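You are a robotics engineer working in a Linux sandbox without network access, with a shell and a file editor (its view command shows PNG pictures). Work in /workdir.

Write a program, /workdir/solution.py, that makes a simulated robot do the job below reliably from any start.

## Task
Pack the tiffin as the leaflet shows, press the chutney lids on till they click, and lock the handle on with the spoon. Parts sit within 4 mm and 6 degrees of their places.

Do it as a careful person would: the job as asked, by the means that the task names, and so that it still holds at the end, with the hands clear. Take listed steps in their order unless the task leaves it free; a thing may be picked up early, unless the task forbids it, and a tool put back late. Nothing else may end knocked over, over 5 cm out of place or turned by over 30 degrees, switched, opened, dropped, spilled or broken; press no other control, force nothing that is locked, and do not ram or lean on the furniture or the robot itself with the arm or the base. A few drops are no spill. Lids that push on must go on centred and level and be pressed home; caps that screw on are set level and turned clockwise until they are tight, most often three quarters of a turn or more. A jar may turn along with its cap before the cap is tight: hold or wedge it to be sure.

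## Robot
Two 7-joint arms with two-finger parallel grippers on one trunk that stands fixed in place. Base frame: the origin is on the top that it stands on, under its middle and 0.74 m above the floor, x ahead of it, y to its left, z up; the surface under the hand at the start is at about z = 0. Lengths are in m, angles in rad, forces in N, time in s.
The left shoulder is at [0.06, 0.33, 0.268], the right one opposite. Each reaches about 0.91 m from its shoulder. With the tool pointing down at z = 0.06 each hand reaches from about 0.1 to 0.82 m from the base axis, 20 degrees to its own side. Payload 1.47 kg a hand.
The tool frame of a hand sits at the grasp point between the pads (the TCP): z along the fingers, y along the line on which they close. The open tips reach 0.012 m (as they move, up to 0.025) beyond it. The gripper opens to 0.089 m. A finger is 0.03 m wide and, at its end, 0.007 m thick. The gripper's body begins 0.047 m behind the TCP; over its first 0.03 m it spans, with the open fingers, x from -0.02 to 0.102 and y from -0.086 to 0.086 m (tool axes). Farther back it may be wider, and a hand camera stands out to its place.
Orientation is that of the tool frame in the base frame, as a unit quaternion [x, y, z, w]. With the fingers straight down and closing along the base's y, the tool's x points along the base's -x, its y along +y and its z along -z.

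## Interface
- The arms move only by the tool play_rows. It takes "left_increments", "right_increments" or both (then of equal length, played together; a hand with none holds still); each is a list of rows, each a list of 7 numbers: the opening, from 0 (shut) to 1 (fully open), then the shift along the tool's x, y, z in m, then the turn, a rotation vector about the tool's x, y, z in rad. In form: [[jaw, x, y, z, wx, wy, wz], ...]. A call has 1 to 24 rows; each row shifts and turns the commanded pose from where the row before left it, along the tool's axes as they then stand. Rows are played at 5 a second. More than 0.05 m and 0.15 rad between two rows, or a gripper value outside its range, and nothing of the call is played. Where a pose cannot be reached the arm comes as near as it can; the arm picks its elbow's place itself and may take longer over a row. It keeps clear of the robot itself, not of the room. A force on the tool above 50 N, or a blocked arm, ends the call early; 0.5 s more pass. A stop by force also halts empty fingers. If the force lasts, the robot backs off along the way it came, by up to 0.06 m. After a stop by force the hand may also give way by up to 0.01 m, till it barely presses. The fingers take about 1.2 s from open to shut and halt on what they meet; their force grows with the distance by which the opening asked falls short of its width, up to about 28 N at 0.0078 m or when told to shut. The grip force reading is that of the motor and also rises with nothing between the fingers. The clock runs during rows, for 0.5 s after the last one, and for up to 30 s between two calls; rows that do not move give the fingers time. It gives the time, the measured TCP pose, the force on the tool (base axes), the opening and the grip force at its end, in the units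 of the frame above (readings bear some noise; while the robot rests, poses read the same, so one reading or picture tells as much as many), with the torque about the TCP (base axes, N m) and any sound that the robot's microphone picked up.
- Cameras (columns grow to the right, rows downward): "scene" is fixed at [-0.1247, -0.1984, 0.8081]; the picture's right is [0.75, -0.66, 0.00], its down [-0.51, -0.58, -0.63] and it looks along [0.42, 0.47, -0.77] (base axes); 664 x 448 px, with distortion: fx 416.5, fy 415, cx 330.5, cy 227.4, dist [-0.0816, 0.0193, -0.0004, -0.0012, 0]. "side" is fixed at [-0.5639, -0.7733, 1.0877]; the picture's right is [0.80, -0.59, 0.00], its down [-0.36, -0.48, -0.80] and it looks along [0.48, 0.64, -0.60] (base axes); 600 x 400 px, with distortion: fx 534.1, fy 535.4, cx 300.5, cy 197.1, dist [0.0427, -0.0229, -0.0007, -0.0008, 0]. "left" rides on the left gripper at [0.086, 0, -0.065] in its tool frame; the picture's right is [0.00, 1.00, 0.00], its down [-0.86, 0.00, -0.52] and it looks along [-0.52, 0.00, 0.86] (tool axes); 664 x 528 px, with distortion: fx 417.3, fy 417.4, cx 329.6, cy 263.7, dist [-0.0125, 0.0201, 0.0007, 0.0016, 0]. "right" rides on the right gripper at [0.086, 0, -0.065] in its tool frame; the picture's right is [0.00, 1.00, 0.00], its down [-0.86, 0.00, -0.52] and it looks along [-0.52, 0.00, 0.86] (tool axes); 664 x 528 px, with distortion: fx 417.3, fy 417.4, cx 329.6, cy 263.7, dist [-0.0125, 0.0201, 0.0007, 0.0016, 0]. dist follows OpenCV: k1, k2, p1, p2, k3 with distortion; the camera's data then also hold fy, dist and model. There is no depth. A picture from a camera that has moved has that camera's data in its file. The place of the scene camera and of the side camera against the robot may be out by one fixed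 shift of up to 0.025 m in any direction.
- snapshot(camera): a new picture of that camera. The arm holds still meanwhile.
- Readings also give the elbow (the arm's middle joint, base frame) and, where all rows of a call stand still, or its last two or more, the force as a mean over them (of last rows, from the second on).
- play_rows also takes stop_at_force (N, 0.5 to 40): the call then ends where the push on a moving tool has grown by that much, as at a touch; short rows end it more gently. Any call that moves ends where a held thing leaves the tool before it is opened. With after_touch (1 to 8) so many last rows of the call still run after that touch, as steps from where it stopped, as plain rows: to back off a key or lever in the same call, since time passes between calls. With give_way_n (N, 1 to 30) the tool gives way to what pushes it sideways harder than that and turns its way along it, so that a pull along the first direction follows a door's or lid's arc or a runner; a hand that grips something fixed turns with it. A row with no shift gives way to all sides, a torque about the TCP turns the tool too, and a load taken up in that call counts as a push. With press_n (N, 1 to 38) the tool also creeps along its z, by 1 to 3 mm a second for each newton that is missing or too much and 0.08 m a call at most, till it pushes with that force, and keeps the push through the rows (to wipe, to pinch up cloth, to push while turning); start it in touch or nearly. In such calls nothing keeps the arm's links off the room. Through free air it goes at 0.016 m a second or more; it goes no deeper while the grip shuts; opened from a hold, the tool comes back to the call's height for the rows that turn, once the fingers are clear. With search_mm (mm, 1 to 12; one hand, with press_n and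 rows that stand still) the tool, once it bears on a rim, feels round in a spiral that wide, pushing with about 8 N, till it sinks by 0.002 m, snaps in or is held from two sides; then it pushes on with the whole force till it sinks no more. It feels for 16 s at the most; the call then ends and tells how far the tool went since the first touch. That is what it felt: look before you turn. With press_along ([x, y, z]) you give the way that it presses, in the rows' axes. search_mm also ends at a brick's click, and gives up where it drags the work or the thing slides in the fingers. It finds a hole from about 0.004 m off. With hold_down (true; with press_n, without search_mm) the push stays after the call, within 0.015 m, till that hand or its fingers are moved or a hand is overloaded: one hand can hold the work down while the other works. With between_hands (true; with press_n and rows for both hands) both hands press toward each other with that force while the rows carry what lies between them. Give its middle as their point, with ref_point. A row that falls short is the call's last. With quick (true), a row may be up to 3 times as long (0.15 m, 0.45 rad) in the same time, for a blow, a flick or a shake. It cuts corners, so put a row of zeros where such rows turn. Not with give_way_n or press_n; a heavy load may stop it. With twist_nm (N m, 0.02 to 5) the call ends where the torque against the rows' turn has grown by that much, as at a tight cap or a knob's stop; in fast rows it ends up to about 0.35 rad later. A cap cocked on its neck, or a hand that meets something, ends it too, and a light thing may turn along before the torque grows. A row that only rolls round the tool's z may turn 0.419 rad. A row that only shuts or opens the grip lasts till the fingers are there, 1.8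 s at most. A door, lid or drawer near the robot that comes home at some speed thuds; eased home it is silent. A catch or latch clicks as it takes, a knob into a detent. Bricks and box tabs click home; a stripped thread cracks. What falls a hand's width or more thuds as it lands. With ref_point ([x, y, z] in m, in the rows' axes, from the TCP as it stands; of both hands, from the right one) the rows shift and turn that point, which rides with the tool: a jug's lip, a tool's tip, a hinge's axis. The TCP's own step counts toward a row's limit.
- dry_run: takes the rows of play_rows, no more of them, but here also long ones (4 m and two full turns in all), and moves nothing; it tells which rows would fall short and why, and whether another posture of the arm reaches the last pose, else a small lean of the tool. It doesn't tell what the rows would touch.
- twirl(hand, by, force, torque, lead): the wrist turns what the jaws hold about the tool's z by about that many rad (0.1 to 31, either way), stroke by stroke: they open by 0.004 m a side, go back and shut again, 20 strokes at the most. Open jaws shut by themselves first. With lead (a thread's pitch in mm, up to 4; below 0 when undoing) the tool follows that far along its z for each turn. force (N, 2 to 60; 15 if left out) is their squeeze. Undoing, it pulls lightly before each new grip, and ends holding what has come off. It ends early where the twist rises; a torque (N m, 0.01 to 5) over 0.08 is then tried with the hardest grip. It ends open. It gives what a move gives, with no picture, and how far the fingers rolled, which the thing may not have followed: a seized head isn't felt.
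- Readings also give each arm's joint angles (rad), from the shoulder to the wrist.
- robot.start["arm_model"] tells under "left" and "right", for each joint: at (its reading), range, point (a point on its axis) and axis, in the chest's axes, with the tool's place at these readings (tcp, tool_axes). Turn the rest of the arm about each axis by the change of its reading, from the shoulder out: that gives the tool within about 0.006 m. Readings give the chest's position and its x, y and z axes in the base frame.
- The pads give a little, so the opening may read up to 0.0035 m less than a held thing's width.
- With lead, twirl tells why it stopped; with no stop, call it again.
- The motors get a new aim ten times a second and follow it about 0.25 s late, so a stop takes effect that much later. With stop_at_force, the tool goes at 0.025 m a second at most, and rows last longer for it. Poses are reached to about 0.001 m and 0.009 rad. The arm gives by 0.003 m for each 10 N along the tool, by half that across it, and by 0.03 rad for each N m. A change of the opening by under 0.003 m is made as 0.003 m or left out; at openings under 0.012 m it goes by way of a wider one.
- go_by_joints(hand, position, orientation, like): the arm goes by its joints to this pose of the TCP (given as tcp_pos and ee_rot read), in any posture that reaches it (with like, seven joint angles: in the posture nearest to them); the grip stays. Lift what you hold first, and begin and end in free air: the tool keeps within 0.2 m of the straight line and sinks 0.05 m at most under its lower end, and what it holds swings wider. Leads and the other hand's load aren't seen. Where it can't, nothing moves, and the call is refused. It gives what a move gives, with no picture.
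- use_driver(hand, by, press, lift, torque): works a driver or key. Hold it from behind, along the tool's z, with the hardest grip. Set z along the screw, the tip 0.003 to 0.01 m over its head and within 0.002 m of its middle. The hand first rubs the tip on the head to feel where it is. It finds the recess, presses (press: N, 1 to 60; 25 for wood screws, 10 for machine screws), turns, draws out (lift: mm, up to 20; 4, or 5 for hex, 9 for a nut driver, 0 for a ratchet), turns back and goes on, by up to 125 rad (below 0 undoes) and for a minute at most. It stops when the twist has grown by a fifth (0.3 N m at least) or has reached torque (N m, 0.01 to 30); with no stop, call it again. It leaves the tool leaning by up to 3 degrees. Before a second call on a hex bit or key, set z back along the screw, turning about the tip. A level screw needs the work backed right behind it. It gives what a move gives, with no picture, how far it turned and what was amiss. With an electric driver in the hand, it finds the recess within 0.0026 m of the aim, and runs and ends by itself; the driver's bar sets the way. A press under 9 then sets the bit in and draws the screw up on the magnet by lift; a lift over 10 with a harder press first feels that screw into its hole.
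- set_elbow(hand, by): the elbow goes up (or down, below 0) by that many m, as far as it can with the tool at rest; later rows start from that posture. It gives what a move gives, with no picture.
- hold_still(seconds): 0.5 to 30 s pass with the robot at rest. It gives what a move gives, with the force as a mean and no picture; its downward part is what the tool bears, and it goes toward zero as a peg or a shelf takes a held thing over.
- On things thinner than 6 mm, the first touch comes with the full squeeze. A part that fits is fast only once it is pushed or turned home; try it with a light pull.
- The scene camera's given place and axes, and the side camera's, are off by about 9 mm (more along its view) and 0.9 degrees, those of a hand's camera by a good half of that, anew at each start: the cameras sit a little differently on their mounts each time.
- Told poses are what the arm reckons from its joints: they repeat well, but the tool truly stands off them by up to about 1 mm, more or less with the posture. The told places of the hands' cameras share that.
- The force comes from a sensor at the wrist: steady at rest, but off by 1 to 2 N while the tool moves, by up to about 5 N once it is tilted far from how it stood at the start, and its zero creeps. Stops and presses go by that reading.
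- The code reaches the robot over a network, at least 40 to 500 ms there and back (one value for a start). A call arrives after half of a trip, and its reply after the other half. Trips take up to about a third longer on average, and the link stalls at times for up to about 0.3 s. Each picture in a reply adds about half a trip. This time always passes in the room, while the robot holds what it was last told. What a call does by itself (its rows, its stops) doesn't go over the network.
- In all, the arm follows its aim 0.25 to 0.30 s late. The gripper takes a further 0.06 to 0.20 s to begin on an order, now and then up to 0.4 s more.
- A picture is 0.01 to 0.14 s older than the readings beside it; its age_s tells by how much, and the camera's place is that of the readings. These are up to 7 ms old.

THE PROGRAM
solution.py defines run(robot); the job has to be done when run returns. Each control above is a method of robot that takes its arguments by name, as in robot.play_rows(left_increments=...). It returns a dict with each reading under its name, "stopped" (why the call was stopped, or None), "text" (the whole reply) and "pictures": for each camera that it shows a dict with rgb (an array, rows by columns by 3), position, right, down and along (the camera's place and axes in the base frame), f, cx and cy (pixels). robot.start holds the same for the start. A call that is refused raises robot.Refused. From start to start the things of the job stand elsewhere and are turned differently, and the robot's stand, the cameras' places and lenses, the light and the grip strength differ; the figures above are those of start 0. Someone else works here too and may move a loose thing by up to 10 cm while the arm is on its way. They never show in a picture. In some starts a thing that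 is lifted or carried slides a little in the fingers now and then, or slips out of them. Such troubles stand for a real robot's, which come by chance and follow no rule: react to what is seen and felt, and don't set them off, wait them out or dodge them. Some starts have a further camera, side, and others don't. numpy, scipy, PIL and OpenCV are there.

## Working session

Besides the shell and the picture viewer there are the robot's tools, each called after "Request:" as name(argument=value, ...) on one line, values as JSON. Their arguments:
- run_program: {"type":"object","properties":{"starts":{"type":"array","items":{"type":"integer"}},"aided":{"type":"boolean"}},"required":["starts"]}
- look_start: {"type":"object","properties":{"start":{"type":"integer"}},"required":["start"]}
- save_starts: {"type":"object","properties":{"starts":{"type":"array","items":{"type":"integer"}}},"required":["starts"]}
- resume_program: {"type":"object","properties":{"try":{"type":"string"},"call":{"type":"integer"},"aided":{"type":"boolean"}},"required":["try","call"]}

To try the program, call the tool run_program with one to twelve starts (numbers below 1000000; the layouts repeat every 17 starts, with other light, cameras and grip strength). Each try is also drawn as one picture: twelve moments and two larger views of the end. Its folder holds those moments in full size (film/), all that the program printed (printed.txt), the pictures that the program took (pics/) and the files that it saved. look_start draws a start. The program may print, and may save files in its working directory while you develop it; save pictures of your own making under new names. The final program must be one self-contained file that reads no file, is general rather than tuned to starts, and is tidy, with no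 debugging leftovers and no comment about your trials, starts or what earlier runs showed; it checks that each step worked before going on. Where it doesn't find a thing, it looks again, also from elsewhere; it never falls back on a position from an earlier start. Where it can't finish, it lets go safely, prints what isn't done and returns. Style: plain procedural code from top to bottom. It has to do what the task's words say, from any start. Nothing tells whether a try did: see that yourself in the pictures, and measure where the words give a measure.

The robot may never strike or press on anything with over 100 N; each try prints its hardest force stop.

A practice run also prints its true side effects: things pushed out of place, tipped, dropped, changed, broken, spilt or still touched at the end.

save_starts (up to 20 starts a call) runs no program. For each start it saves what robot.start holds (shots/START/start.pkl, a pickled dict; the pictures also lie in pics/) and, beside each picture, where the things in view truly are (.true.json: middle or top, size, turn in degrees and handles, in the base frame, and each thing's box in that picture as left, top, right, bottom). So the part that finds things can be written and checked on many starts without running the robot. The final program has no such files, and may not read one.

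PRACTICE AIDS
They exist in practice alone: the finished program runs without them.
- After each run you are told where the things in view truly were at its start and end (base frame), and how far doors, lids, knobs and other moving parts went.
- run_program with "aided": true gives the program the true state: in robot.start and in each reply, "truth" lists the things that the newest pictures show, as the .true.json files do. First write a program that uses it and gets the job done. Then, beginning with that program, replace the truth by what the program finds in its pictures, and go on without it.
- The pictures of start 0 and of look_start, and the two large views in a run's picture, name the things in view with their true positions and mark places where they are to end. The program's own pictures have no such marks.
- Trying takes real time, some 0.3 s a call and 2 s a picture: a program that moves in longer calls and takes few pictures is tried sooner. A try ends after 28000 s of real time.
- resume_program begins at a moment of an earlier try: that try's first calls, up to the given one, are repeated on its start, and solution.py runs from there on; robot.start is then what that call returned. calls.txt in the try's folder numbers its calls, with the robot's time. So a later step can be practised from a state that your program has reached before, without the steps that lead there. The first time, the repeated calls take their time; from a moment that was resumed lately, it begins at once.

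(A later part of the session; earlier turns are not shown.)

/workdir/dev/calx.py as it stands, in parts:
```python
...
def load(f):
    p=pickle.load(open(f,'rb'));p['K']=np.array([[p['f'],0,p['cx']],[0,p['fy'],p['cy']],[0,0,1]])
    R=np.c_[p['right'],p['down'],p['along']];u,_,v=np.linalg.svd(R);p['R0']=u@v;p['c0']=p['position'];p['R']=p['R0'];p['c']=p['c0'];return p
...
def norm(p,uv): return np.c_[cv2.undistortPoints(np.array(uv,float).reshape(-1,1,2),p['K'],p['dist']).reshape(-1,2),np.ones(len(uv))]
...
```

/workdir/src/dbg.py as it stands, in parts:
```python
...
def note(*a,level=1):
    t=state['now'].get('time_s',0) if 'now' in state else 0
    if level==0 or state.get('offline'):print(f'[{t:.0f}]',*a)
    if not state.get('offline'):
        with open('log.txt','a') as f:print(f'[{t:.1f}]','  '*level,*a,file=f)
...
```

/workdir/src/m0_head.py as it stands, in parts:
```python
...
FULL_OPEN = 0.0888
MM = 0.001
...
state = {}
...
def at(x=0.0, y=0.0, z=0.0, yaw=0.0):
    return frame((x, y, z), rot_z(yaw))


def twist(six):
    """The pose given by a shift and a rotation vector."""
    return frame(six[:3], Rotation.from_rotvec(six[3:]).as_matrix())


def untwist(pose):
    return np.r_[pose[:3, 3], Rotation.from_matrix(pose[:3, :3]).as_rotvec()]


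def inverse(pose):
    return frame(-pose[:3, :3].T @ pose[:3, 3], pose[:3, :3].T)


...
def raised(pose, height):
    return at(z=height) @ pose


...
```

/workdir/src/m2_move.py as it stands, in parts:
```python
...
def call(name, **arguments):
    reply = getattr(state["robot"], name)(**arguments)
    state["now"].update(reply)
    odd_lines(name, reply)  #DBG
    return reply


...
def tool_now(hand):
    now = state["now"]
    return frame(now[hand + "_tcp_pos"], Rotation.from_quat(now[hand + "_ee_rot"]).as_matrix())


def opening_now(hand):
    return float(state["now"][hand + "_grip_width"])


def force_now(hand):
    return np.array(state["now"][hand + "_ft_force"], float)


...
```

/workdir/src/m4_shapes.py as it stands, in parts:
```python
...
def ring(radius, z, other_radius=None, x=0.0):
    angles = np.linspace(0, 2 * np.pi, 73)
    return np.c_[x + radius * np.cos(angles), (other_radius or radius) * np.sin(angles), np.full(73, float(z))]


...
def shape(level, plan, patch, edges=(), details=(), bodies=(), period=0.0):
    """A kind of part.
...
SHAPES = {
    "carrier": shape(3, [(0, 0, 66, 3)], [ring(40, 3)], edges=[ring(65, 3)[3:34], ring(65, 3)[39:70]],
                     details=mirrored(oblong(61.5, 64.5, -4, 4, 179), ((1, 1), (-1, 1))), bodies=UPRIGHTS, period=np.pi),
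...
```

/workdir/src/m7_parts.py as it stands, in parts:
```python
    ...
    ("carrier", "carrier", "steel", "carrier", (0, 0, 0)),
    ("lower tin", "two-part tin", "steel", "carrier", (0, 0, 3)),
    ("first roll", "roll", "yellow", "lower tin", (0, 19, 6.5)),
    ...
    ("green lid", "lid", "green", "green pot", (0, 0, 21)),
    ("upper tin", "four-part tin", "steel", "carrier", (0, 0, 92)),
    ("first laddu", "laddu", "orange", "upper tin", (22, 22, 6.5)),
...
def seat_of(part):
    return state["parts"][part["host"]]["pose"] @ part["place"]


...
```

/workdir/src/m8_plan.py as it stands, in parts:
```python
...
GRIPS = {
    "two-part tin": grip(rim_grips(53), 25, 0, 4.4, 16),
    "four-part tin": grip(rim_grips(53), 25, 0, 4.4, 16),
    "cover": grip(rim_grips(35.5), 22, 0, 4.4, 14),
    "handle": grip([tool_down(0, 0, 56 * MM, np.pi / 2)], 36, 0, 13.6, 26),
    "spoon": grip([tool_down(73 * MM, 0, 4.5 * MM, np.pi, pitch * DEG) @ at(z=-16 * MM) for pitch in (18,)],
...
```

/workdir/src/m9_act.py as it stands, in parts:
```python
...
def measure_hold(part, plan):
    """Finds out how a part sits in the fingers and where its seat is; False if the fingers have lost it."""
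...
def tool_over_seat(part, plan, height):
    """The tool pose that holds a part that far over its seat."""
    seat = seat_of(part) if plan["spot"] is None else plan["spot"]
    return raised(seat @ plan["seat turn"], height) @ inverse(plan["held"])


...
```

```bash
cd /workdir && cat src/m8_plan.py src/m9_act.py src/dbg.py dev/off.py dev/build.py
```

```text
# ---------------------------------------------------------------- choosing grips

def grip(tools, wide, tight, width, loose, drop=0.0):
    """How a kind of part is handled (lengths in mm).

    tools: tool poses in the part's frame; wide, tight, loose: the openings with which it is approached, held
    and let go; width: what the jaws read on it; drop: how far over its seat the dividers make the fingers let go.
    """
    return {"tools": tools, "wide": wide * MM, "tight": tight * MM, "width": width * MM, "loose": loose * MM,
            "drop": drop * MM}


def rim_grips(height):
    return [at(yaw=turn * DEG) @ tool_down(0, 57.5 * MM, height * MM, heading)
            for turn in (0, 15, -15, 30, -30) for heading in (0, np.pi)]


def middle_grips(height, shifts, pitch=0):
    """Grips across a part's middle, shifted along the pads, and pitched about the fingertips."""
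    return [tool_down(0, 0, (height - 24) * MM, 0, pitch * DEG) @ at(shift * MM, 0, -24 * MM) for shift in shifts]


GRIPS = {
    "two-part tin": grip(rim_grips(53), 25, 0, 4.4, 16),
    "four-part tin": grip(rim_grips(53), 25, 0, 4.4, 16),
    "cover": grip(rim_grips(35.5), 22, 0, 4.4, 14),
    "handle": grip([tool_down(0, 0, 56 * MM, np.pi / 2)], 36, 0, 13.6, 26),
    "spoon": grip([tool_down(73 * MM, 0, 4.5 * MM, np.pi, pitch * DEG) @ at(z=-16 * MM) for pitch in (18,)],
                  42, 18, 27.6, 36),
    "roll": grip(middle_grips(32, (0, -8, 8)), 42, 24.5, 24.5, 31, drop=12),
    "laddu": grip(middle_grips(37, (8, -8, 10, -10)), 46, 28, 31.6, 35.5, drop=7),
    "pot": grip(middle_grips(38, (-2, 2)) + middle_grips(39, (-5, 0), 12), 54, 34.5, 38.3, 44),
    "lid": grip(middle_grips(26.5, (-3, 3)) + middle_grips(27, (-7, -3), 12), 58, 38, 44.8, 50),
}
SPOON_RUN = 0.152


def slab(x_from, x_to, y_from, y_to, z):
    """Points 3 mm apart or less all over a level rectangle that is given in mm."""
    sides = [np.linspace(low, high, int((high - low) / 3) + 2) for low, high in ((x_from, x_to), (y_from, y_to))]
    return np.array(list(itertools.product(*sides, [z]))) * MM


def hand_points(opening):
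    """Points all over the underside of the gripper and its camera, in the tool frame."""
    half, tip = opening / 2 / MM, tip_reach(opening) / MM
    links = slab(-9, 9, half + 14, half + 50, tip)
    links[:, 2] -= np.interp(links[:, 1] / MM - half, (13, 19.5, 33, 50), (33, 43, 55, 72)) * MM
    corners = np.array(list(itertools.product((-15, 15), [half + 7], tip - np.arange(0, 45, 3)))) * MM
    finger = np.vstack([slab(-15, 15, half, half + 7, tip), slab(-9, 9, half + 7, half + 13, tip - 10), corners, links])
    return np.vstack([finger, finger * (1, -1, 1), slab(-23, 32, -51, 51, -47), slab(72, 106, -12, 12, -65),
                      slab(32, 72, -5, 5, -80), slab(-55, -23, -16, 16, -80), ring(45, -100) * MM])


def crowding(points, ignore):
    """A cost for how tight it is for a hand whose underside has these points; infinite if it does not fit."""
    near = [part for part in known_parts(ignore) if np.linalg.norm(part["pose"][:2, 3] - points[0, :2]) < 0.25]
    gap = min([gap_to_part(part, points) for part in near] + [0.02])
    if gap < 0.7 * MM:
        return np.inf
    room = state["room"]
    covered = sample(np.float32(~room["bare"]), (points[:, :2] - ROOM_BOX[::2]) / ROOM_STEP)
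    unsure = (points[:, 2] < 0.02) * 3 + (points[:, 1] < room["clutter"] + 0.13) * (points[:, 2] < 0.19)
    return 0.004 / gap + (covered * unsure).sum() / 400


def turns_of(part, step):
    """The turns about its own upright after which a part is the same; a round part turns in steps."""
    return [at(yaw=yaw) for yaw in np.arange(0, 2 * np.pi - 0.01, part["form"]["period"] or step)]


def way_in(part, seat, final):
    """The poses of a part from where it sets out for a seat to where it is let go."""
    if not final:
        return [raised(seat, 0.06), seat]
    if part["kind"] == "spoon":
        return [seat @ at(SPOON_RUN + 0.004, 0, 0.015), seat @ at(SPOON_RUN), seat]
    return [raised(seat, UPRIGHT_TOP + 0.012 - seat[2, 3]), raised(seat, GRIPS[part["kind"]]["drop"])]


def pick_options(part, tool):
    """Ways (cost, turn of the part, tool poses) to take a part with a grip."""
    points, options = hand_points(GRIPS[part["kind"]]["wide"]), []
    for turn in turns_of(part, 15 * DEG):
        low = part["pose"] @ turn @ tool
        cost = crowding(moved(low, points), (part["name"],))
        options.append((cost, turn, [raised(low, 0.06), low]))
        options.append((cost + 0.5, turn, [raised(low, max(0.06, UPRIGHT_TOP + 0.012 - part["pose"][2, 3])), low]))
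    return options


def place_options(part, tool, seat, final):
    """Ways (cost, turn of the seat, tool poses) to set a part down with a grip."""
    points, options = hand_points(GRIPS[part["kind"]]["loose"]), []
    for turn in turns_of(part, (3 if final else 15) * DEG):
        tools = [pose @ tool for pose in way_in(part, seat @ turn, final)]
        cost = 0 if part["kind"] == "spoon" else crowding(moved(tools[-1], points), (part["name"],))
        options.append((cost, turn, tools))
    return options


def best_approach(hand, wrist, options, tool_balls, ignore, limit):
    """The cheapest option that an arm can do for less than limit: (cost, turn, first posture)."""
    around = surroundings(hand, ignore, state["parked"][OTHER[hand]])
    best = (np.inf, None, None)
    for cost, turn, tools in sorted(options, key=lambda option: option[0]):
        if cost >= min(limit, best[0]):
            break
        for effort, joints in postures(hand, wrist, tools, tool_balls, (around[0], around[1][:0])):
            refused = any(np.abs(joints - other).max() < 0.15 for other in state["refused"])
            if cost + effort < best[0] and not refused and clearance(hand, joints, tool_balls, around) > 4 * MM:
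                best = (cost + effort, turn, joints)
    return best


def make_plan(part, seat, final=True):
    """The hand and the grip with which a part is best taken to a seat; the cost is infinite if there is none."""
    style, name, best = GRIPS[part["kind"]], part["name"], {"cost": np.inf}
    for index, tool in enumerate(style["tools"]):
        picks, places = pick_options(part, tool), place_options(part, tool, seat, final)
        laden = np.vstack([hand_balls(style["width"]), part_balls(name, inverse(tool))])
        for wrist, hand in itertools.product(WRISTS, HANDS):
            cost = 0.25 * (index // 2) + 0.3 * (hand != state["at work"]) + 0.8 * (wrist != WRISTS[0])
            place = best_approach(hand, wrist, places, laden, (name,), best["cost"] - cost)
            pick = best_approach(hand, wrist, picks, hand_balls(style["wide"]), (), min(99, best["cost"]) - cost - place[0])
            if cost + place[0] + pick[0] < best["cost"]:
                best = {"cost": cost + place[0] + pick[0], "hand": hand, "tool": tool, "pick turn": pick[1],
                        "over part": pick[2], "seat turn": place[1], "over seat": place[2], "spot": None if final else seat}
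    return best


def plan_relay(part):
    """A plan that sets a part down on a free spot from which it can be taken to its seat."""
    room, middle = state["room"], state["parts"]["carrier"]["pose"]
    free = np.float32(ndimage.distance_transform_edt(room["bare"]) * ROOM_STEP)
    spots = [at(x, y, 0, yaw) for x in np.arange(0.2, 0.5, 0.04) for y in np.arange(-0.2, 0.45, 0.04)
             for yaw in np.arange(0, part["form"]["period"] + 0.01, np.pi / 4)]
    others = posts_of_things((part["name"],)) * (1, 1, 1, 0)
    for spot in sorted(spots, key=lambda spot: apart(spot, at(0.4, middle[1, 3] / 2))):
        posts = posts_of(part["kind"], spot) * (1, 1, 1, 0)
        gap = min((sample(free, (posts[:, :2] - ROOM_BOX[::2]) / ROOM_STEP) - posts[:, 2]).min(),
                  gap_between(posts[:, [0, 1, 3, 2]], others[:, [0, 1, 3, 2]]))
        if gap > 0.015 and apart(spot, part["pose"]) > 0.03 and make_plan(dict(part, pose=spot), seat_of(part))["cost"] < np.inf:
            plan = make_plan(part, spot, final=False)
            if plan["cost"] < np.inf:
                return plan
    return {"cost": np.inf}


# ---------------------------------------------------------------- keeping track of the parts

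def hulls_of(kind, pose):
    return [moved(pose, np.vstack([ring(radius, 0), ring(radius, top)]) + (x, y, 0))
            for x, y, radius, top in SHAPES[kind]["plan"]]


def past_the_stack(part, pictures):
    """The pictures without what the stack's wall and uprights hide of a part."""
    carrier, top = state["parts"]["carrier"], top_vessel()
    uprights = [] if part is carrier else [moved(carrier["pose"], upright * MM) for upright in UPRIGHTS]
    walls = [] if top is carrier or top is part else [(top["pose"], top["form"]["top"] - MM)]
    return [dict(masked(picture, uprights), walls=walls) for picture in pictures]


def track(part, pictures, shift, rise=0.0):
    """Brings a standing part's pose up to date; False if the pictures do not show it near its known place."""
    form, views = part["form"], past_the_stack(part, pictures)
    pose = fit(form, part["pose"], views, level_spread(form, shift, rise))
    score = edge_score(form, pose, views) * min(1, 2.5 * tint_score(form, part["tint"], pose, views) + part["packed"])
    note("track", part["name"], round(score, 2), "moved", (untwist(inverse(part["pose"]) @ pose) * 1000).round(1), "true", off_truth(part, pose))  #DBG
    if score > 0.35:
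        relocate(part, pose)
    return score > 0.35


def look_at(hand, spot, distance, headings):
    """A picture of a spot from near each of some headings."""
    pictures = []
    for wanted in headings:
        near = wanted + np.array([0, 25, -25, 50, -50, 75, -75]) * DEG
        pictures += look_from(hand, [eye_on(spot, distance + more, heading, pitch)
                                     for more, pitch in ((0, 0), (0.05, 0), (0.05, 0.25), (0.05, -0.3)) for heading in near])
    return pictures


def inspect_stack(hand):
    """Measures the carrier and what lies open in it from two sides; gives the names of the parts it missed."""
    carrier, parts = state["parts"]["carrier"], list(state["parts"].values())
    state["tag"] = "inspect"  #DBG
    sides = sorted(yaw_of(carrier["pose"]) + np.array([90, -90]) * DEG, key=lambda side: np.cos(side - yaw_of(tool_now(hand))))
    pictures = look_at(hand, moved(carrier["pose"], (0, 0, 0.07)), 0.255, sides)
    state["measured by"] = hand
    first = [part is top_vessel() for part in parts].index(True)
    shown = [carrier] + [part for part in parts[max(first, 1):] if part["packed"]]
    lidded = [part["host"] for part in shown if part["kind"] == "lid"]
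    missed = [part["name"] for part in shown if part["name"] not in lidded
              and not track(part, pictures, (1.5 if part["tint"] == "steel" else 3) * MM, 0.7 * MM)]
    for lid in shown:
        if lid["kind"] == "lid":
            state["parts"][lid["host"]]["pose"] = lid["pose"] @ inverse(lid["place"])
    return missed


def find_again(part, hand):
    """Looks for a part that is not where it was: round its last place first, then all over the table."""
    last, room = part["pose"][:3, 3] * (1, 1, 0), state["room"]
    state["tag"] = "search"  #DBG
    for phase in range(3):
        if phase:
            pictures = [picture for side in (hand, OTHER[hand]) for picture in survey(side, 2 * phase)]
            box = (0.0, room["front"], room["left"] - 1.15, room["left"])
        else:
            pictures = look_at(hand, last, 0.36, yaw_of(tool_now(hand)) + np.array([180, 60, -60]) * DEG)
            box = np.repeat(last[:2], 2) + (-0.14, 0.14, -0.14, 0.14)
        for score, pose in detect(part["kind"], part["tint"], pictures, box, 2 * MM, 8):
            note("search", part["name"], phase, round(score, 2), pose[:3, 3])  #DBG
            if score > 0.45 and not overlaps(part["kind"], pose, known_parts((part["name"],))):
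                relocate(part, pose)
                return True
    return False


# ---------------------------------------------------------------- picking up and setting down

def take_over(hand):
    state["at work"] = hand
    return park(OTHER[hand])


def reach(hand, joints, load=None):
    """Travels to a posture; one that cannot be reached is left out of later plans."""
    arrived = travel(hand, joints, load)
    if not arrived and not state["now"]["stopped"]:
        state["refused"].append(joints)
    return arrived


def rise_to(hand, height):
    aim = state["aim"][hand]
    return glide(hand, raised(aim, max(height - aim[2, 3], 3 * MM)))


def pick_up(part, plan):
    """Takes a part and lifts it."""
    hand, style = plan["hand"], GRIPS[part["kind"]]
    set_jaw(hand, style["wide"])
    if not reach(hand, plan["over part"]):
        return False
    height = state["aim"][hand][2, 3]
    part["pose"] = part["pose"] @ plan["pick turn"]
    glide(hand, raised(part["pose"] @ plan["tool"], 0.056))
    state["tag"] = "pick " + part["name"]  #DBG
    if not track(part, [take_picture(hand)], 4 * MM):
        rise_to(hand, height)
        find_again(part, hand)
        return False
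    low = part["pose"] @ plan["tool"]
    if glide(hand, raised(low, 0.035)) and glide(hand, low, 2.5 * MM, 5):
        set_jaw(hand, style["tight"])
        note("grip", part["name"], opening_now(hand), state["now"][hand + "_grasp_force"], force_now(hand))  #DBG
        if abs(opening_now(hand) - style["width"]) < 2.5 * MM:
            plan["held"] = inverse(plan["tool"])
            rise_to(hand, height)
            return True
        set_jaw(hand, style["wide"])
    rise_to(hand, height)
    return False


def measure_hold(part, plan):
    """Finds out how a part sits in the fingers and where its seat is; False if the fingers have lost it."""
    hand, form, kind = plan["hand"], part["form"], part["kind"]
    state["tag"] = "hold " + part["name"]  #DBG
    picture, tool = take_picture(hand), state["aim"][hand]
    if kind == "roll":
        form = dict(form, bodies=[form["bodies"][0] * (1, opening_now(hand) / 0.028, 1)])
    turns = {"laddu": (0, 0, 0), "roll": (0, 2, 1), "pot": (0.3, 1, 0), "lid": (0.3, 1, 0)}.get(kind, (1, 2, 1))
    spread = np.r_[np.array([2, 1, 0.7]) * MM, np.array(turns) * DEG]
    pose = fit(form, tool @ plan["held"], [picture], spread, tool @ at(z=0.015))
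    score = edge_score(form, pose, [picture])
    note("hold", part["name"], round(score, 2), "off grip", (untwist(plan["tool"] @ inverse(tool) @ pose) * 1000).round(1), "true", off_truth(part, pose), opening_now(hand))  #DBG
    if score < 0.35 or abs(opening_now(hand) - GRIPS[kind]["width"]) > 3 * MM:
        return False
    plan["held"] = inverse(tool) @ pose
    if plan["spot"] is None:
        track(state["parts"][part["host"]], [masked(picture, hulls_of(kind, pose))], 0.7 * MM)
    return True


def tool_over_seat(part, plan, height):
    """The tool pose that holds a part that far over its seat."""
    seat = seat_of(part) if plan["spot"] is None else plan["spot"]
    return raised(seat @ plan["seat turn"], height) @ inverse(plan["held"])


def lower(part, plan):
    """Lowers a held part onto its seat; False if it is lost or stopped on the way."""
    hand, drop = plan["hand"], GRIPS[part["kind"]]["drop"] * (plan["spot"] is None)
    height = (state["aim"][hand] - tool_over_seat(part, plan, 0))[2, 3]
    for height in [height - 3 * MM] + [0.047] * (part["tint"] != "steel" and height > 0.06):
        if not (glide(hand, tool_over_seat(part, plan, height)) and measure_hold(part, plan)
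                and glide(hand, tool_over_seat(part, plan, height + 2.5 * MM))):
            return False
    if glide(hand, tool_over_seat(part, plan, drop or 4 * MM), 2.5 * MM, 4) and not drop:
        glide(hand, tool_over_seat(part, plan, -2.5 * MM), 0.6 * MM, 2.5)
    short = (tool_now(hand) - tool_over_seat(part, plan, drop))[2, 3]
    note("lowered", part["name"], round(short * 1000, 1), force_now(hand))  #DBG
    return short < 3 * MM


def move_part(part, plan):
    """Carries a plan out; False if the part did not get there."""
    hand = plan["hand"]
    take_over(hand)
    if state["measured by"] != hand and plan["spot"] is None:
        inspect_stack(hand)
    if not pick_up(part, plan):
        return False
    part["packed"] = False
    arrived = reach(hand, plan["over seat"], (part["name"], plan["held"]))
    height = state["aim"][hand][2, 3]
    if part["kind"] == "spoon" and plan["spot"] is None:
        placed = arrived and thread_spoon(part, plan)
    else:
        placed = arrived and (lower(part, plan) or rise_to(hand, height) and lower(part, plan))
    if not placed:
        state["tag"] = "failed"; take_picture(hand); note("FAILED", part["name"], off_truth(part, seat_of(part)), level=0); raise StopIteration  #DBG
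    if part["kind"] == "lid" and plan["spot"] is None:
        press(hand)
    set_jaw(hand, GRIPS[part["kind"]]["loose"])
    part["pose"] = seat_of(part) if plan["spot"] is None else plan["spot"]
    part["packed"] = plan["spot"] is None
    rise_to(hand, height)
    return placed


def press(hand):
    start, zero = state["aim"][hand], force_now(hand)
    here = tool_now(hand)
    drift = np.zeros(3)
    for _ in range(9):
        glide(hand, at(*(-drift[:2]), -2.3 * MM) @ state["aim"][hand], stop=20)
        push = force_now(hand) - zero
        drift = (tool_now(hand) - here)[:3, 3] - push * 0.15 * MM
        note("press", push, ((tool_now(hand) - here)[:3, 3] * 1000).round(1))  #DBG
        if push[2] > 36 or "click" in state["now"]["text"]:
            break
    glide(hand, start, stop=40)


def thread_spoon(part, plan):
    return False


def pack(part):
    """Takes a part to its place in the carrier and checks that it sits there."""
    for _ in range(8):
        plan = make_plan(part, seat_of(part))
        if plan["cost"] == np.inf:
            plan = plan_relay(part)
        note("plan", part["name"], round(plan["cost"], 1), plan.get("hand"), plan.get("over part"), plan.get("over seat"), plan.get("spot") is not None)  #DBG
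        if plan["cost"] == np.inf:
            return False
        if move_part(part, plan) and part["packed"]:
            missed = inspect_stack(plan["hand"])
            note(part["name"], plan["hand"], missed, "seen", (untwist(inverse(seat_of(part)) @ part["pose"]) * 1000).round(1)[[0, 1, 2, 5]], "true", true_in_carrier(part), level=0)  #DBG
            return True
    return False


def choose_spoon_side():
    """Turns the carrier's frame so that the spoon goes in from the end that is easier to reach."""
    parts = state["parts"]
    carrier, spoon, costs = parts["carrier"], parts["spoon"], []
    state["parts"] = {"carrier": carrier, "spoon": spoon}
    for _ in range(2):
        carrier["pose"] = carrier["pose"] @ at(yaw=np.pi)
        cost = make_plan(spoon, seat_of(spoon))["cost"]
        costs.append((cost if cost < np.inf else 10 + plan_relay(spoon)["cost"], carrier["pose"]))
    carrier["pose"] = min(costs, key=lambda pair: pair[0])[1]
    state["parts"] = parts


def run(robot):
    state.clear()
    state.update({"robot": robot, "now": dict(robot.start), "refused": [], "at work": "right", "measured by": None,
                  "mount": dict.fromkeys(HANDS, np.zeros(6)), "balance": dict.fromkeys(HANDS, np.ones(3)),
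                  "jaw": dict.fromkeys(HANDS, 1.0)})
    state["aim"] = {hand: tool_now(hand) for hand in HANDS}
    state["parts"] = {name: {"name": name, "kind": kind, "tint": tint, "form": SHAPES[kind], "host": host,
                             "place": at(*np.multiply(place, MM)), "pose": None, "packed": kind == "carrier"}
                      for name, kind, tint, host, place in LEAFLET}
    pictures = look_round_the_room()
    for phase in range(3):
        for hand in HANDS:
            pictures += survey(hand, phase)
            calibrate(hand, pictures)
        if find_parts(pictures):
            break
    posts = posts_of_things(())
    state["room"].update(bare=measure_room(pictures)["bare"], clutter=(posts[:, 1] - posts[:, 2]).min() - 0.13)
    choose_spoon_side()
    for part in list(state["parts"].values())[1:]:
        if not pack(part):
            print("Not done:", part["name"])
            break


import pickle,time
np.set_printoptions(precision=4,suppress=True,linewidth=200)
def note(*a,level=1):
    t=state['now'].get('time_s',0) if 'now' in state else 0
    if level==0 or state.get('offline'):print(f'[{t:.0f}]',*a)
    if not state.get('offline'):
        with open('log.txt','a') as f:print(f'[{t:.1f}]','  '*level,*a,file=f)
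def keep(raw,reply,hand,tag=''):
    n=state['count']=state.get('count',-1)+1
    state['truth']=reply.get('truth')
    pickle.dump(dict(raw=raw,truth=reply.get('truth'),hand=hand,opening=opening_now(hand),tool=tool_now(hand),aim=state['aim'][hand],joints={h:joints_now(h) for h in HANDS},tag=tag,mount=state['mount'],balance=state['balance'],room=state.get('room'),parts={n:{k:v for k,v in q.items() if k!='form'} for n,q in state.get('parts',{}).items()},calls=state.get('calls'),jaw=state.get('jaw'),parked=state.get('parked'),aims=state['aim']),open(f'p{n:03d}.pkl','wb'))
    note('picture',n,hand,tag,level=2)
KNOWN=('time_s','left_','right_','chest','head pan','left joints allow','right joints allow')
def odd_lines(name,reply):
    state['calls']=state.get('calls',0)+1
    for l in reply.get('text','').splitlines():
        if l.strip() and not l.startswith(KNOWN) and name!='snapshot':note('said',name,l[:300])
TRUE_NAME={'carrier':'tiffin carrier','two-part tin':'two-part','four-part tin':'four-part','cover':'shallow','handle':'carrying','spoon':'locking','roll':'cheela roll','laddu':'laddu','lid':'chutney pot lid'}
def truth_of(part,pose):
    n=TRUE_NAME.get(part['kind']) or {'red':'tomato','green':'mint'}[part['tint']]
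    T=[o for o in state.get('truth') or [] if o['name'].startswith(n)]
    return min(T,key=lambda o:np.linalg.norm(np.array(o['centre'])-moved(pose,(0,0,o['size'][2]/2))),default=None)
def off_truth(part,pose):
    o=truth_of(part,pose)
    if o is None:return None
    per=part['form']['period']/DEG
    d=(moved(inverse(pose),o['centre'])-(0,0,o['size'][2]/2))*1000
    return f"{d.round(1)} yaw {((o['yaw']-yaw_of(pose)/DEG+per/2)%per-per/2) if per else 0:.1f} tilt {o['tilt']}/{tilt_of(pose)/DEG:.1f}"
def true_in_carrier(part):
    c=state['parts']['carrier'];o=truth_of(c,c['pose'])
    if o is None:return None
    y=yaw_of(c['pose'])/DEG;T=at(*o['centre'][:2],0,(y+(o['yaw']-y+90)%180-90)*DEG);q=part;P=np.eye(4)
    while q is not c:P=q['place']@P;q=state['parts'][q['host']]
    return off_truth(part,T@P)
if 'run' in globals():
    real_run=run
    def run(robot):
        try:real_run(robot)
        except StopIteration:pass
import sys,glob,pickle,os
for m in sorted(glob.glob('/workdir/src/m*.py'))+['/workdir/src/dbg.py']: exec(compile(open(m).read(),m,'exec'))
state.update(offline=True,mount={h:np.zeros(6) for h in HANDS},balance={h:np.ones(3) for h in HANDS})
def reset(): state.update(mount={h:np.zeros(6) for h in HANDS},balance={h:np.ones(3) for h in HANDS})
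def loadp(f,use=False):
    d=pickle.load(open(f,'rb'))
    if use: state.update(mount=d['mount'],balance=d['balance'],room=d['room'],parts={n:dict(q,form=SHAPES[q['kind']]) for n,q in (d['parts'] or {}).items()},truth=d['truth'],now={h+'_joint angles':d['joints'][h] for h in HANDS})
    p=develop(d['raw'],d['hand'],d['tool'],d['opening']);p['d']=d;p['file']=f;return p
def tile(I,n,name='a'):
    I=list(I);H=max(i.shape[0] for i in I);W=max(i.shape[1] for i in I)
    I=[np.pad(np.uint8(np.clip(i,0,255)),((0,H-i.shape[0]),(0,W-i.shape[1]),(0,0))) for i in I]
    while len(I)%n:I.append(I[0]*0)
    cv2.imwrite(f'/workdir/pics/{name}.png',np.vstack([np.hstack(I[i:i+n]) for i in range(0,len(I),n)])[:,:,::-1])
def loadrun(d,cal=True):
    reset();F=sorted(glob.glob(d+'/p*.pkl'));P=[loadp(f) for f in F[:30]]
    for h in HANDS: state['balance'][h]=balance_colours([p for p in P[:12] if p['hand']==h])
    for l in open(d+'/log.txt'):
        if 'mount' in l:
            w=l.split('mount')[1];state['mount'][w.split()[0]]=np.array(w.split('[')[1].split(']')[0].split(),float)/1000
    for p in P:correct(p)
    T={}
    for p in P:
        for o in p['d']['truth'] or []:T[o['name'],round(o['centre'][0],2),round(o['centre'][1],2)]=o
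    return P,list(T.values())
def draw(p,items,zoom=3,pad=15,size=None):
    px=[project(p,moved(pose,edges_in_view(SHAPES[k],pose,p)[0])) for k,pose in items];A=np.vstack(px)
    lo=np.maximum(A.min(0)-pad,0).astype(int);hi=np.minimum(A.max(0)+pad,[664,528]).astype(int)
    if size:zoom=size/max(hi-lo)
    im=cv2.resize(p['raw'][lo[1]:hi[1],lo[0]:hi[0]],None,fx=zoom,fy=zoom,interpolation=cv2.INTER_CUBIC)
    for a,c in zip(px,itertools.cycle([(255,0,255),(0,80,255),(0,255,255)])):
        for u in a: cv2.circle(im,tuple(np.int32(((u-lo+0.5)*zoom-0.5)*16).tolist()),18,c,-1,cv2.LINE_AA,4)
    return im[::-1,::-1]
import sys,glob,re
# usage: build.py [final] [extra files...]
final='final' in sys.argv
mods=sorted(glob.glob('/workdir/src/m*.py'))
txt=''.join(open(m).read() for m in mods)
if final:
    txt=''.join(l for l in txt.splitlines(True) if not l.rstrip().endswith('#DBG')).replace('.Refused as refusal:','.Refused:')
else:
    txt+=open('/workdir/src/dbg.py').read()
    for a in sys.argv[1:]: txt+=open(a).read()
open('/workdir/solution.py','w').write(txt)
print(len(txt.splitlines()),'lines')
```

View /workdir/start0/pics/000_scene.png

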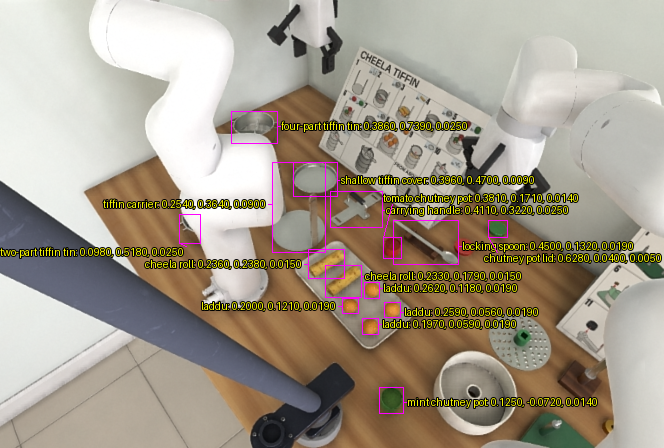

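```bash
cd /workdir && ls runs | tail -20; cat runs/012_start23/log.txt | grep -v " go \| picture \|found" | cut -c1-220 | tail -50; cat dev/x_aim.py; cat dev/x_all2.py | head -80
```

```text
010_start23
010_start25
010_start31
010_start34
011_start18
011_start19
011_start21
011_start23
011_start25
011_start26
011_start28
011_start30
011_start32
011_start33
011_start34
012_start12
012_start17
012_start23
012_start26
013_start23
[40.5]    room [np.float64(0.744), np.float64(0.5160000000000012), [(np.float64(0.548), np.float64(-0.904), np.float64(-0.5599999999999997)), (np.float64(0.548), np.float64(-0.1919999999999994), np.float64(0.244000000000
[93.0]    mount left [-5.74 -0.61  5.93 -2.45  2.81  3.95] 15 80 2055 0.582806978521999
[148.6]    mount right [-2.65 -1.32 10.24 -3.77 11.54  8.94] 15 84 970 1.7021928540646096
[148.6]    plan lower tin 0.6 right [1.2383 0.3719 0.     1.9008 0.     0.8689 2.6802] [ 0.8755 -0.0205 -0.      2.018   0.      1.1441 -0.7024] False
[188.8]    track carrier 0.67 moved [ -0.6   1.   -0.1   0.    0.  -10.1] true [ 0.3 -0.2 -0.8] yaw 0.2 tilt 0/0.0
[199.8]      glide [237.2 183.2 109.1] [ 0.4 -0.3  0.2 -3.   2.6  1.6] [ 0.2  0.3 -0.1] 0.0255
[200.9]    track lower tin 0.74 moved [ 0.  -1.5 -0.   0.   0.   1.2] true [ 0.2  0.8 -0.1] yaw -0.5 tilt 0/0.0
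[202.8]      glide [238.8 183.4  88.1] [ 0.  -0.3 -0.3 -3.   2.6  2.8] [0.2 0.2 0.1] 0.0255
[206.3]      glide [238.8 183.4  53.1] [-0.2 -0.1  0.2 -3.   2.6  2.8] [0.5 0.1 0. ] 0.0255
[208.2]    grip lower tin 0.0044 26.4 [ 0.5 -0.1  0.1]
[211.3]      glide [238.8 183.4 113.1] [-0.5 -0.4  0.3 -4.3  1.1  2.8] [ 0.3  0.1 -1.1] 0.0044
[218.2]      glide [359.7  28.1 241. ] [ 0.2  0.4 -0.4  2.8 -0.   2.6] [ 0.2  0.1 -0.7] 0.0044
[219.4]    hold lower tin 0.84 off grip [-1.3 -0.8 -0.5  0.8  0.1 10.6] true [1.6 0.6 0.5] yaw -0.4 tilt 0/0.0 0.0044
[219.4]    track carrier 0.69 moved [-0.1 -0.6  0.  -0.   0.  -5.9] true [ 0.3  0.4 -0.8] yaw 0.5 tilt 0/0.0
[220.6]      glide [359.9  25.9 244. ] [-0.1  0.2  0.1  0.6 -1.3  3.1] [ 0.3  0.4 -0.9] 0.0044
[237.2]      glide [359.9  25.9  61.7] [-0.5 -0.2 -1.8  0.6 -1.3  0.2] [ 0.1  0.2 -0.7] 0.0044
[239.9]      glide [359.9  25.9  55.2] [ 0.1  0.1 -2.4  0.6 -1.3  0.2] [ 0.1  0.  -0.7] 0.0044
[239.9]    lowered lower tin -0.1 [ 0.1  0.  -0.7]
[250.4]      glide [359.9  25.9 244. ] [ 0.2 -0.4 -2.8 -0.8  0.2  0.2] [0.1 0.1 0.2] 0.0161
[260.3]    track carrier 0.55 moved [ 0.   0.8 -0.   0.   0.   1.2] true [ 0.3 -0.4 -0.7] yaw 0.4 tilt 0/0.0
[260.3]    track lower tin 0.92 moved [ 0.9  0.4 -0.4 -0.  -0.  -3.6] true [ 0.4 -0.7  0.2] yaw -0.3 tilt 0/0.0
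[260.3]  lower tin right [] seen [ 0.9  0.4 -0.4 -3.6] true [1. 0. 1.] yaw -1.0 tilt 0/0.0
[260.3]    plan first roll 2.2 right [ 0.691  -0.3079  0.      2.7812  0.      0.6683  0.7243] [ 0.9385 -0.081  -0.      2.1467 -0.      1.0758  2.5206] False
[269.0]      glide [ 299.1 -132.3   91.5] [-0.3 -0.   0.5  0.  -0.  -1.3] [0.1 0.2 0. ] 0.0421
[270.2]    track first roll 0.84 moved [ 0.4 -0.5  0.   0.  -0.  -0.4] true [-0.3  1.3  0.5] yaw -0.1 tilt 0/0.0
[272.0]      glide [ 298.7 -131.7   70.5] [-0.   0.2 -0.3  0.   0.  -1.7] [0.1 0.2 0.3] 0.0421
[275.3]      glide [ 298.7 -131.7   35.5] [-0.2  0.4  0.   0.   0.  -1.7] [0.3 0.2 0.4] 0.0421
[277.3]    said play_rows stopped in row 3 (right hand): the held thing left the tool; the commanded pose is now the measured one
[277.3]    grip first roll 0.0252 1.9 [0.2 0.2 0.2]
[280.5]      glide [ 298.7 -131.7   95.5] [-0.1  0.5 -0.4  0.   0.   0.3] [ 0.3  0.4 -0.5] 0.0247
def run(robot):
    state.update(robot=robot,now=dict(robot.start),jaw=dict.fromkeys(HANDS,1.0))
    state['aim']={h:tool_now(h) for h in HANDS}
    h='right'
    go_to_posture(h,joints_for(h,tool_down(0.36,-0.1,0.35,0.3),0))
    e=lambda:(untwist(inverse(state['aim'][h])@tool_now(h))*1000).round(1)
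    print(e())
    for stop in (4,None):
      for step,n in ((2.5,24),(2.5,24),(2.5,24),(0.6,10),(-5,24),(-5,13),(1.2,24),(1.2,24),(-2.5,24),(3,1),(3,1),(3,1),(-3,1),(-3,1),(-3,1)):
        call('play_rows',right_increments=[[1,0,0,step*MM,0,0,0]]*n,**({'stop_at_force':stop} if stop else {}))
        state['aim'][h]=state['aim'][h]@at(z=step*n*MM)
        print(stop,step,n,e(),state['now']['stopped'])
      call('hold_still',seconds=1);print(e())
import numpy as np, cv2, pickle
from scipy.spatial.transform import Rotation as Rot
S={}
def pose(h):
    r=S['r'];return np.array(r[h+'_tcp_pos']),Rot.from_quat(r[h+'_ee_rot']).as_matrix()
def down(yaw=0,pitch=0):
    return Rot.from_euler('z',yaw,degrees=True).as_matrix()@Rot.from_euler('y',-pitch,degrees=True).as_matrix()@np.diag([-1.,1,-1])
def move(h,p,R=None,jaw=None,step=0.04,**kw):
    robot=S['robot']
    p0,R0=pose(h)
    if R is None:R=R0
    if jaw is None: jaw=S.get(h+'jaw',1.)
    S[h+'jaw']=jaw
    p=np.array(p,float)
    w=Rot.from_matrix(R0.T@R).as_rotvec()
    n=int(max(1,np.ceil(np.linalg.norm(p-p0)/step),np.ceil(np.linalg.norm(w)/0.14)))
    rows=[]
    for i in range(n):
        Ri=R0@Rot.from_rotvec(w*i/n).as_matrix()
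        rows.append([jaw,*(Ri.T@(p-p0)/n),*(w/n)])
    for i in range(0,n,24):
        S['r']=robot.play_rows(**{h+'_increments':[[float(x) for x in r] for r in rows[i:i+24]]},**kw)
        if S['r']['stopped']: print('STOP',S['r']['stopped']);break
    e=np.linalg.norm(pose(h)[0]-p)
    if e>0.003: print('short',h,p,pose(h)[0])
    return S['r']
CAM=np.array([0.086,0,-0.065]);AL=np.array([-0.519,0,0.855])
def snap(h,name):
    r=S['robot'].snapshot(camera=h)
    p=r['pictures'][h];p['tcp']=pose(h) if h in('left','right') else None;p['truth']=r.get('truth')
    pickle.dump(p,open(name+'.pkl','wb'))
    return r
def view(h,t,dist,yaw=0,pitch=0,name=None):
    R=down(yaw,pitch)
    a=np.array([-0.36,0,0.933])
    move(h,np.array(t)-R@(CAM+a*dist),R)
    return snap(h,name)
SHOULDER={'left':np.array([0.06,0.33,0.268]),'right':np.array([0.06,-0.33,0.268])}
LINKS=np.array([(0,0,0),(0,0,0),(0,0,0),(0.0525,0,0.293),(-0.0775,0,0.3425),(0,0,0),(-0.076,0,0.097)])
def rz(a):
    c,s=np.cos(a),np.sin(a);return np.array([[c,-s,0],[s,c,0],[0,0,1]])
def ry(a):
    c,s=np.cos(a),np.sin(a);return np.array([[c,0,s],[0,1,0],[-s,0,c]])
def frames(h,q):
    sg=-1 if h=='left' else 1
    p=SHOULDER[h];R=np.eye(3);out=[]
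    for i in range(7):
        p=p+R@LINKS[i];R=R@(ry(q[i]) if i%2 else rz(sg*q[i]));out.append((p,R))
    out.append((p+R[:,2]*0.1498,R@np.diag([-1.,-1,1])))
    return out
def ik(h,p,R,q3=0.):
    sg=-1 if h=='left' else 1
    w=p-0.2468*R[:,2]-SHOULDER[h]
    az=np.arctan2(w[1],w[0])
    x=rz(-az)@R[:,0]
    q=np.array([sg*az-q3,-0.2,q3,2.0,0,1.34,-sg*np.arctan2(x[1],x[0])])
    for it in range(100):
        F=frames(h,q)
        e=np.r_[p-F[7][0],0.3*Rot.from_matrix(R@F[7][1].T).as_rotvec()]
        if np.linalg.norm(e)<1e-5:break
        J=np.zeros((6,7))
        for i in (0,1,3,4,5,6):
            a=F[i][1][:,1] if i%2 else sg*F[i][1][:,2]
            J[:,i]=np.r_[np.cross(a,F[7][0]-F[i][0]),0.3*a]
        d=J.T@np.linalg.solve(J@J.T+1e-4*np.eye(6),e);q=q+d/max(1,abs(d).max()/0.3)
    q[6]=(q[6]+np.pi)%(2*np.pi)-np.pi
    return q
def go(h,p,R,q3=0.):
    p=np.array(p,float);q=ik(h,p,R,q3)
    if abs(q[6])>2.95 or q[3]>3.1: print('skip',h,p,q);return False
    try:
        S['r']=S['robot'].go_by_joints(hand=h,position=p.tolist(),orientation=Rot.from_matrix(R).as_quat().tolist(),like=q.tolist())
    except S['robot'].Refused as e:
        print('refused',h,p.round(3),q.round(2),e);return False
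    r=S['r']

    return True
def gview(h,t,dist,yaw=0,pitch=0,name=None,q3=0.):
    R=down(yaw,pitch)
    a=np.array([-0.36,0,0.933])
```

```bash
cd /workdir && cat runs/013_start23/printed.txt | cut -c1-100; grep -v " go \| picture \|found" runs/012_start17/log.txt | cut -c1-330 | tail -16; python3 -c "
import pickle
d=pickle.load(open('runs/012_start23/p034.pkl','rb'))
for o in d['truth'][:4]:print(o)"
```

```text
[ 0.1 -0.1  0.2  0.3 -2.   2.9]
4 2.5 24 [-0.2  0.2 -0.3  0.3 -2.   2.9] None
4 2.5 24 [-0.2 -0.1 -0.4  0.3 -2.   2.9] None
4 2.5 24 [-0.2 -0.2 -0.2  0.3 -2.   2.9] None
4 0.6 10 [ 0.5 -0.6 -0.1  0.3 -2.   2.9] None
4 -5 24 [ 0.2  0.2  0.2  0.6 -4.   2.9] None
4 -5 13 [-0.1 -0.4  0.2  0.3 -2.   2.9] None
4 1.2 24 [ 0.  -0.1  0.1  0.3 -2.   2.9] None
4 1.2 24 [-0.5  0.2  0.2  0.3 -2.   2.9] None
4 -2.5 24 [ 0.2 -0.4  0.1  0.3 -2.   2.9] None
4 3 1 [ 0.  -0.4  0.   0.3 -2.   2.9] None
4 3 1 [ 0.2 -0.4 -0.1  0.3 -2.   2.9] None
4 3 1 [ 0.1 -0.3  0.3  0.3 -2.   2.9] None
4 -3 1 [-0.  -0.2 -0.5  0.6 -4.   2.9] None
4 -3 1 [-0.  -0.6 -0.1  0.6 -4.   2.9] None
4 -3 1 [ 0.2 -0.6 -0.2  0.3 -2.   2.9] None
[ 0.1 -0.6 -0.1  0.3 -2.   2.9]
None 2.5 24 [ 0.5  0.1  0.2  0.3 -2.   2.9] None
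None 2.5 24 [-0.3  0.1  0.   0.3 -2.   2.9] None
None 2.5 24 [-0.3  0.3  0.3  0.3 -2.   2.9] None
None 0.6 10 [ 0.3 -0.   0.   0.3 -2.   2.9] None
None -5 24 [ 0.1 -0.5  0.   0.6 -4.   2.9] None
None -5 13 [ 0.4 -0.2  0.3  0.3 -2.   2.9] None
None 1.2 24 [-0.1  0.1  0.4  0.3 -2.   2.9] None
None 1.2 24 [-0.4  0.1  0.   0.3 -2.   2.9] None
None -2.5 24 [ 0.1 -0.2 -0.2  0.6 -4.   2.9] None
None 3 1 [-0.1 -0.4  0.3  0.3 -2.   2.9] None
None 3 1 [-0.2 -0.4  0.3  0.3 -2.   2.9] None
None 3 1 [ 0.1 -0.2  0.6  0.3 -2.   2.9] None
None -3 1 [-0.1 -0.1 -0.7  0.6 -4.   2.9] None
None -3 1 [ 0.4 -0.3 -0.1  0.3 -2.   2.9] None
None -3 1 [ 0.2 -0.6 -0.7  0.6 -4.   2.9] None
[ 0.1 -0.5 -0.4  0.3 -2.   2.9]
[230.1]      glide [311.7 364.2 241. ] [ 0.2  0.1 -0.2 -2.8 -0.   1.1] [-0.1  0.  -0.9] 0.0043
[231.3]    hold lower tin 0.81 off grip [-1.2 -0.1 -0.6  1.8  3.9 -3.4] true [ 1.2 -0.1  0.6] yaw 0.1 tilt 0/0.2 0.0043
[231.3]    track carrier 0.69 moved [ 0.2  0.  -0.  -0.   0.  -7.5] true [-0.1 -0.2 -0.4] yaw 0.4 tilt 0/0.0
[232.6]      glide [311.9 362.7 244. ] [ 0.2  0.4  0.2 -0.4  2.5 -0.2] [ 0.6  0.3 -0.8] 0.0043
[235.3]    said play_rows stopped in row 10 (left hand): the force on the tool changed by as much as was asked; the commanded pose now lies on the row's line, as far along as the tool got
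[235.3]    glide stop [  0.2   0.1 162.9] [0.6 0.  0. ] stopped in row 10 (left hand): the force on the tool changed by as much as was asked; the commanded pose now lies on the row's line, as far along as the tool got
[235.3]    lowered lower tin 166.9 [0.6 0.  0. ]
[236.9]      glide [312.1 362.8 244. ] [-0.3 -0.1 -0.5 -4.2  9.9 -0. ] [ 0.3 -0.1 -0.8] 0.0043
[237.8]      glide [311.9 362.7 241. ] [-0.2 -0.   0.1 -6.   5.3  5.4] [ 0.1 -0.1 -0.8] 0.0043
[239.1]    hold lower tin 0.82 off grip [-1.1  0.4 -1.2  4.1  5.1 -6.2] true [ 0.7 -0.6  1.1] yaw -0.5 tilt 1/0.2 0.0043
[239.1]    track carrier 0.69 moved [ 0.2  0.3 -0.  -0.   0.  -6.3] true [-0.3 -0.6 -0.4] yaw 0.7 tilt 0/0.0
[240.4]      glide [311.9 362.6 243.9] [-0.3 -0.7 -0.2 -5.5  3.7  1.9] [ 0.2  0.  -1.1] 0.0043
[243.2]    said play_rows stopped in row 10 (left hand): the force on the tool changed by as much as was asked; the commanded pose now lies on the row's line, as far along as the tool got
[243.2]    glide stop [ -0.1  -0.3 163.2] [ 0.3  0.  -0.2] stopped in row 10 (left hand): the force on the tool changed by as much as was asked; the commanded pose now lies on the row's line, as far along as the tool got
[243.2]    lowered lower tin 167.2 [ 0.3  0.  -0.2]
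[244.4]  FAILED lower tin [  0.7  -0.6 169.1] yaw -0.3 tilt 0/0.0
{'name': 'tiffin carrier', 'centre': [0.302, 0.028, 0.09], 'size': [0.13, 0.13, 0.179], 'yaw': -90.0, 'tilt': 0, 'foot_top_z': [0.0, 0.179]}
{'name': 'two-part tiffin tin', 'centre': [0.302, 0.027, 0.029], 'size': [0.136, 0.12, 0.05], 'yaw': 89.0, 'tilt': 0, 'foot_top_z': [0.004, 0.054]}
{'name': 'two-part tiffin tin', 'centre': [0.221, 0.397, 0.025], 'size': [0.136, 0.12, 0.05], 'yaw': 75.0, 'tilt': 0, 'foot_top_z': [0.0, 0.05]}
{'name': 'four-part tiffin tin', 'centre': [0.45, 0.295, 0.025], 'size': [0.136, 0.12, 0.05], 'yaw': -87.0, 'tilt': 0, 'foot_top_z': [0.0, 0.05]}
```

```bash
cd /workdir && python3 - <<'EOF'
import re
def sub(f,a,b,n=1):
    s=open(f).read()
    assert a in s,(f,a)
    open(f,'w').write(s.replace(a,b) if n==0 else s.replace(a,b,n))
open('dev/ed.py','w').write('''
import re
def sub(f,a,b,n=1):
    f='/workdir/src/'+[x for x in __import__('os').listdir('/workdir/src') if x.startswith(f)][0]
    s=open(f).read()
    assert a in s,(f,a)
    open(f,'w').write(s.replace(a,b) if n==0 else s.replace(a,b,n))
def put(text,after=None):
    """replace top-level functions by name in src; new ones go after the previous one"""
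    import glob
    for block in re.split(r'\\n\\n\\n(?=def )',text.strip('\\n')):
        name=re.match(r'def (\\w+)',block).group(1);done=False
        for target in (name,after):
            for f in glob.glob('/workdir/src/m*.py'):
                s=open(f).read()
                m=re.search(r'^def %s\\(.*?(?=\\n\\n\\n|\\n?\\Z)'%target,s,re.S|re.M)
                if m:
                    open(f,'w').write(s[:m.start()]+(block if target==name else m.group(0)+'\\n\\n\\n'+block)+s[m.end():]);done=True;break
            if done:break
        assert done,name
        after=name
def drop(name):
    import glob
    for f in glob.glob('/workdir/src/m*.py'):
        s=open(f).read()
        m=re.search(r'^def %s\\(.*?(\\n\\n\\n|\\Z)'%name,s,re.S|re.M)
        if m: open(f,'w').write(s[:m.start()]+s[m.end():]);return
    assert 0,name
''')
exec(open('dev/ed.py').read())
for a,b in (('(0, 0, 3))','(0, 0, 4))'),('47.5','48.5'),('(0, 0, 92)','(0, 0, 93)'),('136.5','137.5'),('154.5','155.5')): sub('m7',a,b)
sub('m4','shape(3, [(0, 0, 66, 3)], [ring(40, 3)], edges=[ring(65, 3)[3:34], ring(65, 3)[39:70]]','shape(4, [(0, 0, 66, 4)], [ring(40, 4)], edges=[ring(65, 3.5)[3:34], ring(65, 3.5)[39:70]]')
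sub('m8','42, 24.5, 24.5, 31','42, 23, 24, 31')
put('''
def play(hand, rows, **more):
    """Plays rows and keeps count of the commanded pose; False if the call was stopped."""
    stopped = call("play_rows", **{hand + "_increments": [[state["jaw"][hand], *row] for row in rows]}, **more)["stopped"]
    for row in rows:
        state["aim"][hand] = state["aim"][hand] @ twist(row)
    if stopped:
        state["aim"][hand] = tool_now(hand)
    return not stopped


def set_jaw(hand, opening):
    state["jaw"][hand] = opening / FULL_OPEN
    for _ in range(3):
        if play(hand, [[0.0] * 6] * 3):
            break


def glide(hand, goal, step=5 * MM, stop=8.0):
    """Moves the tool straight to a pose in rows of about that step; False if a push of stop newtons ends it early."""
    free = force_now(hand)
    for _ in range(12):
        start = state["aim"][hand]
        whole = untwist(inverse(start) @ goal)
        count = int(max(np.linalg.norm(whole[:3]) / step, np.linalg.norm(whole[3:]) / 0.04 + 1))
        poses = [start @ twist(whole * share) for share in np.linspace(0, 1, count + 1)[:25]]
        if not play(hand, [untwist(inverse(a) @ b).tolist() for a, b in zip(poses, poses[1:])], stop_at_force=stop):
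            note("glide stop", ((tool_now(hand) - goal)[:3, 3] * 1000).round(1), force_now(hand))  #DBG
            return False
        lag = (tool_now(hand) - poses[-1])[:3, 3]
        if np.linalg.norm(lag) > 1.4 * MM and np.linalg.norm(force_now(hand) - free) < 2:
            note("REBASE", (lag * 1000).round(1))  #DBG
            state["aim"][hand] = at(*lag) @ poses[-1]
        elif count <= 24:
            note("glide", (goal[:3, 3] * 1000).round(1), (untwist(inverse(goal) @ tool_now(hand)) * 1000).round(1), force_now(hand), opening_now(hand), level=2)  #DBG
            return True
    return False
''',after='force_now')
put('''
def set_down(part, plan):
    """Feels a held part down onto its seat; where it catches on the way, it is tried again a little to either side."""
    hand, drop = plan["hand"], GRIPS[part["kind"]]["drop"] * (plan["spot"] is None)
    seat = seat_of(part)
    for side in (0, 1, -1, 2, -2, 3, -3):
        aside = at(*seat[:3, 0] * side * MM)
        if side:
            short = (tool_now(hand) - tool_over_seat(part, plan, 0))[2, 3]
            glide(hand, raised(state["aim"][hand], 3 * MM))
            glide(hand, aside @ tool_over_seat(part, plan, short + 5 * MM))
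        if glide(hand, aside @ tool_over_seat(part, plan, drop or 4 * MM), 2.5 * MM, 4) and not drop:
            glide(hand, aside @ tool_over_seat(part, plan, -3.5 * MM), 0.6 * MM, 2.5)
        short = (tool_now(hand) - tool_over_seat(part, plan, drop))[2, 3]
        note("lowered", part["name"], side, round(short * 1000, 1), force_now(hand))  #DBG
        if short < 3 * MM:
            return True
    return False


def lower(part, plan):
    """Lowers a held part onto its seat; False if it is lost or stopped on the way."""
    hand = plan["hand"]
    height = (state["aim"][hand] - tool_over_seat(part, plan, 0))[2, 3]
    for height in [height - 3 * MM] + [0.047] * bool(part["tint"] != "steel" and height > 0.06):
        if not (glide(hand, tool_over_seat(part, plan, height)) and measure_hold(part, plan)
                and glide(hand, tool_over_seat(part, plan, height + 2.5 * MM))):
            return False
    return set_down(part, plan)
''',after='tool_over_seat')
sub('m9','''    plan["held"] = inverse(tool) @ pose
    if plan["spot"] is None:
''','''    if np.linalg.norm((plan["tool"] @ inverse(tool) @ pose)[:3, 3]) > 2 * MM:
        plan["held"] = inverse(tool) @ pose
    if plan["spot"] is None and part["host"] != "carrier":
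''')
EOF
python3 dev/build.py
```

```text
1451 lines
```

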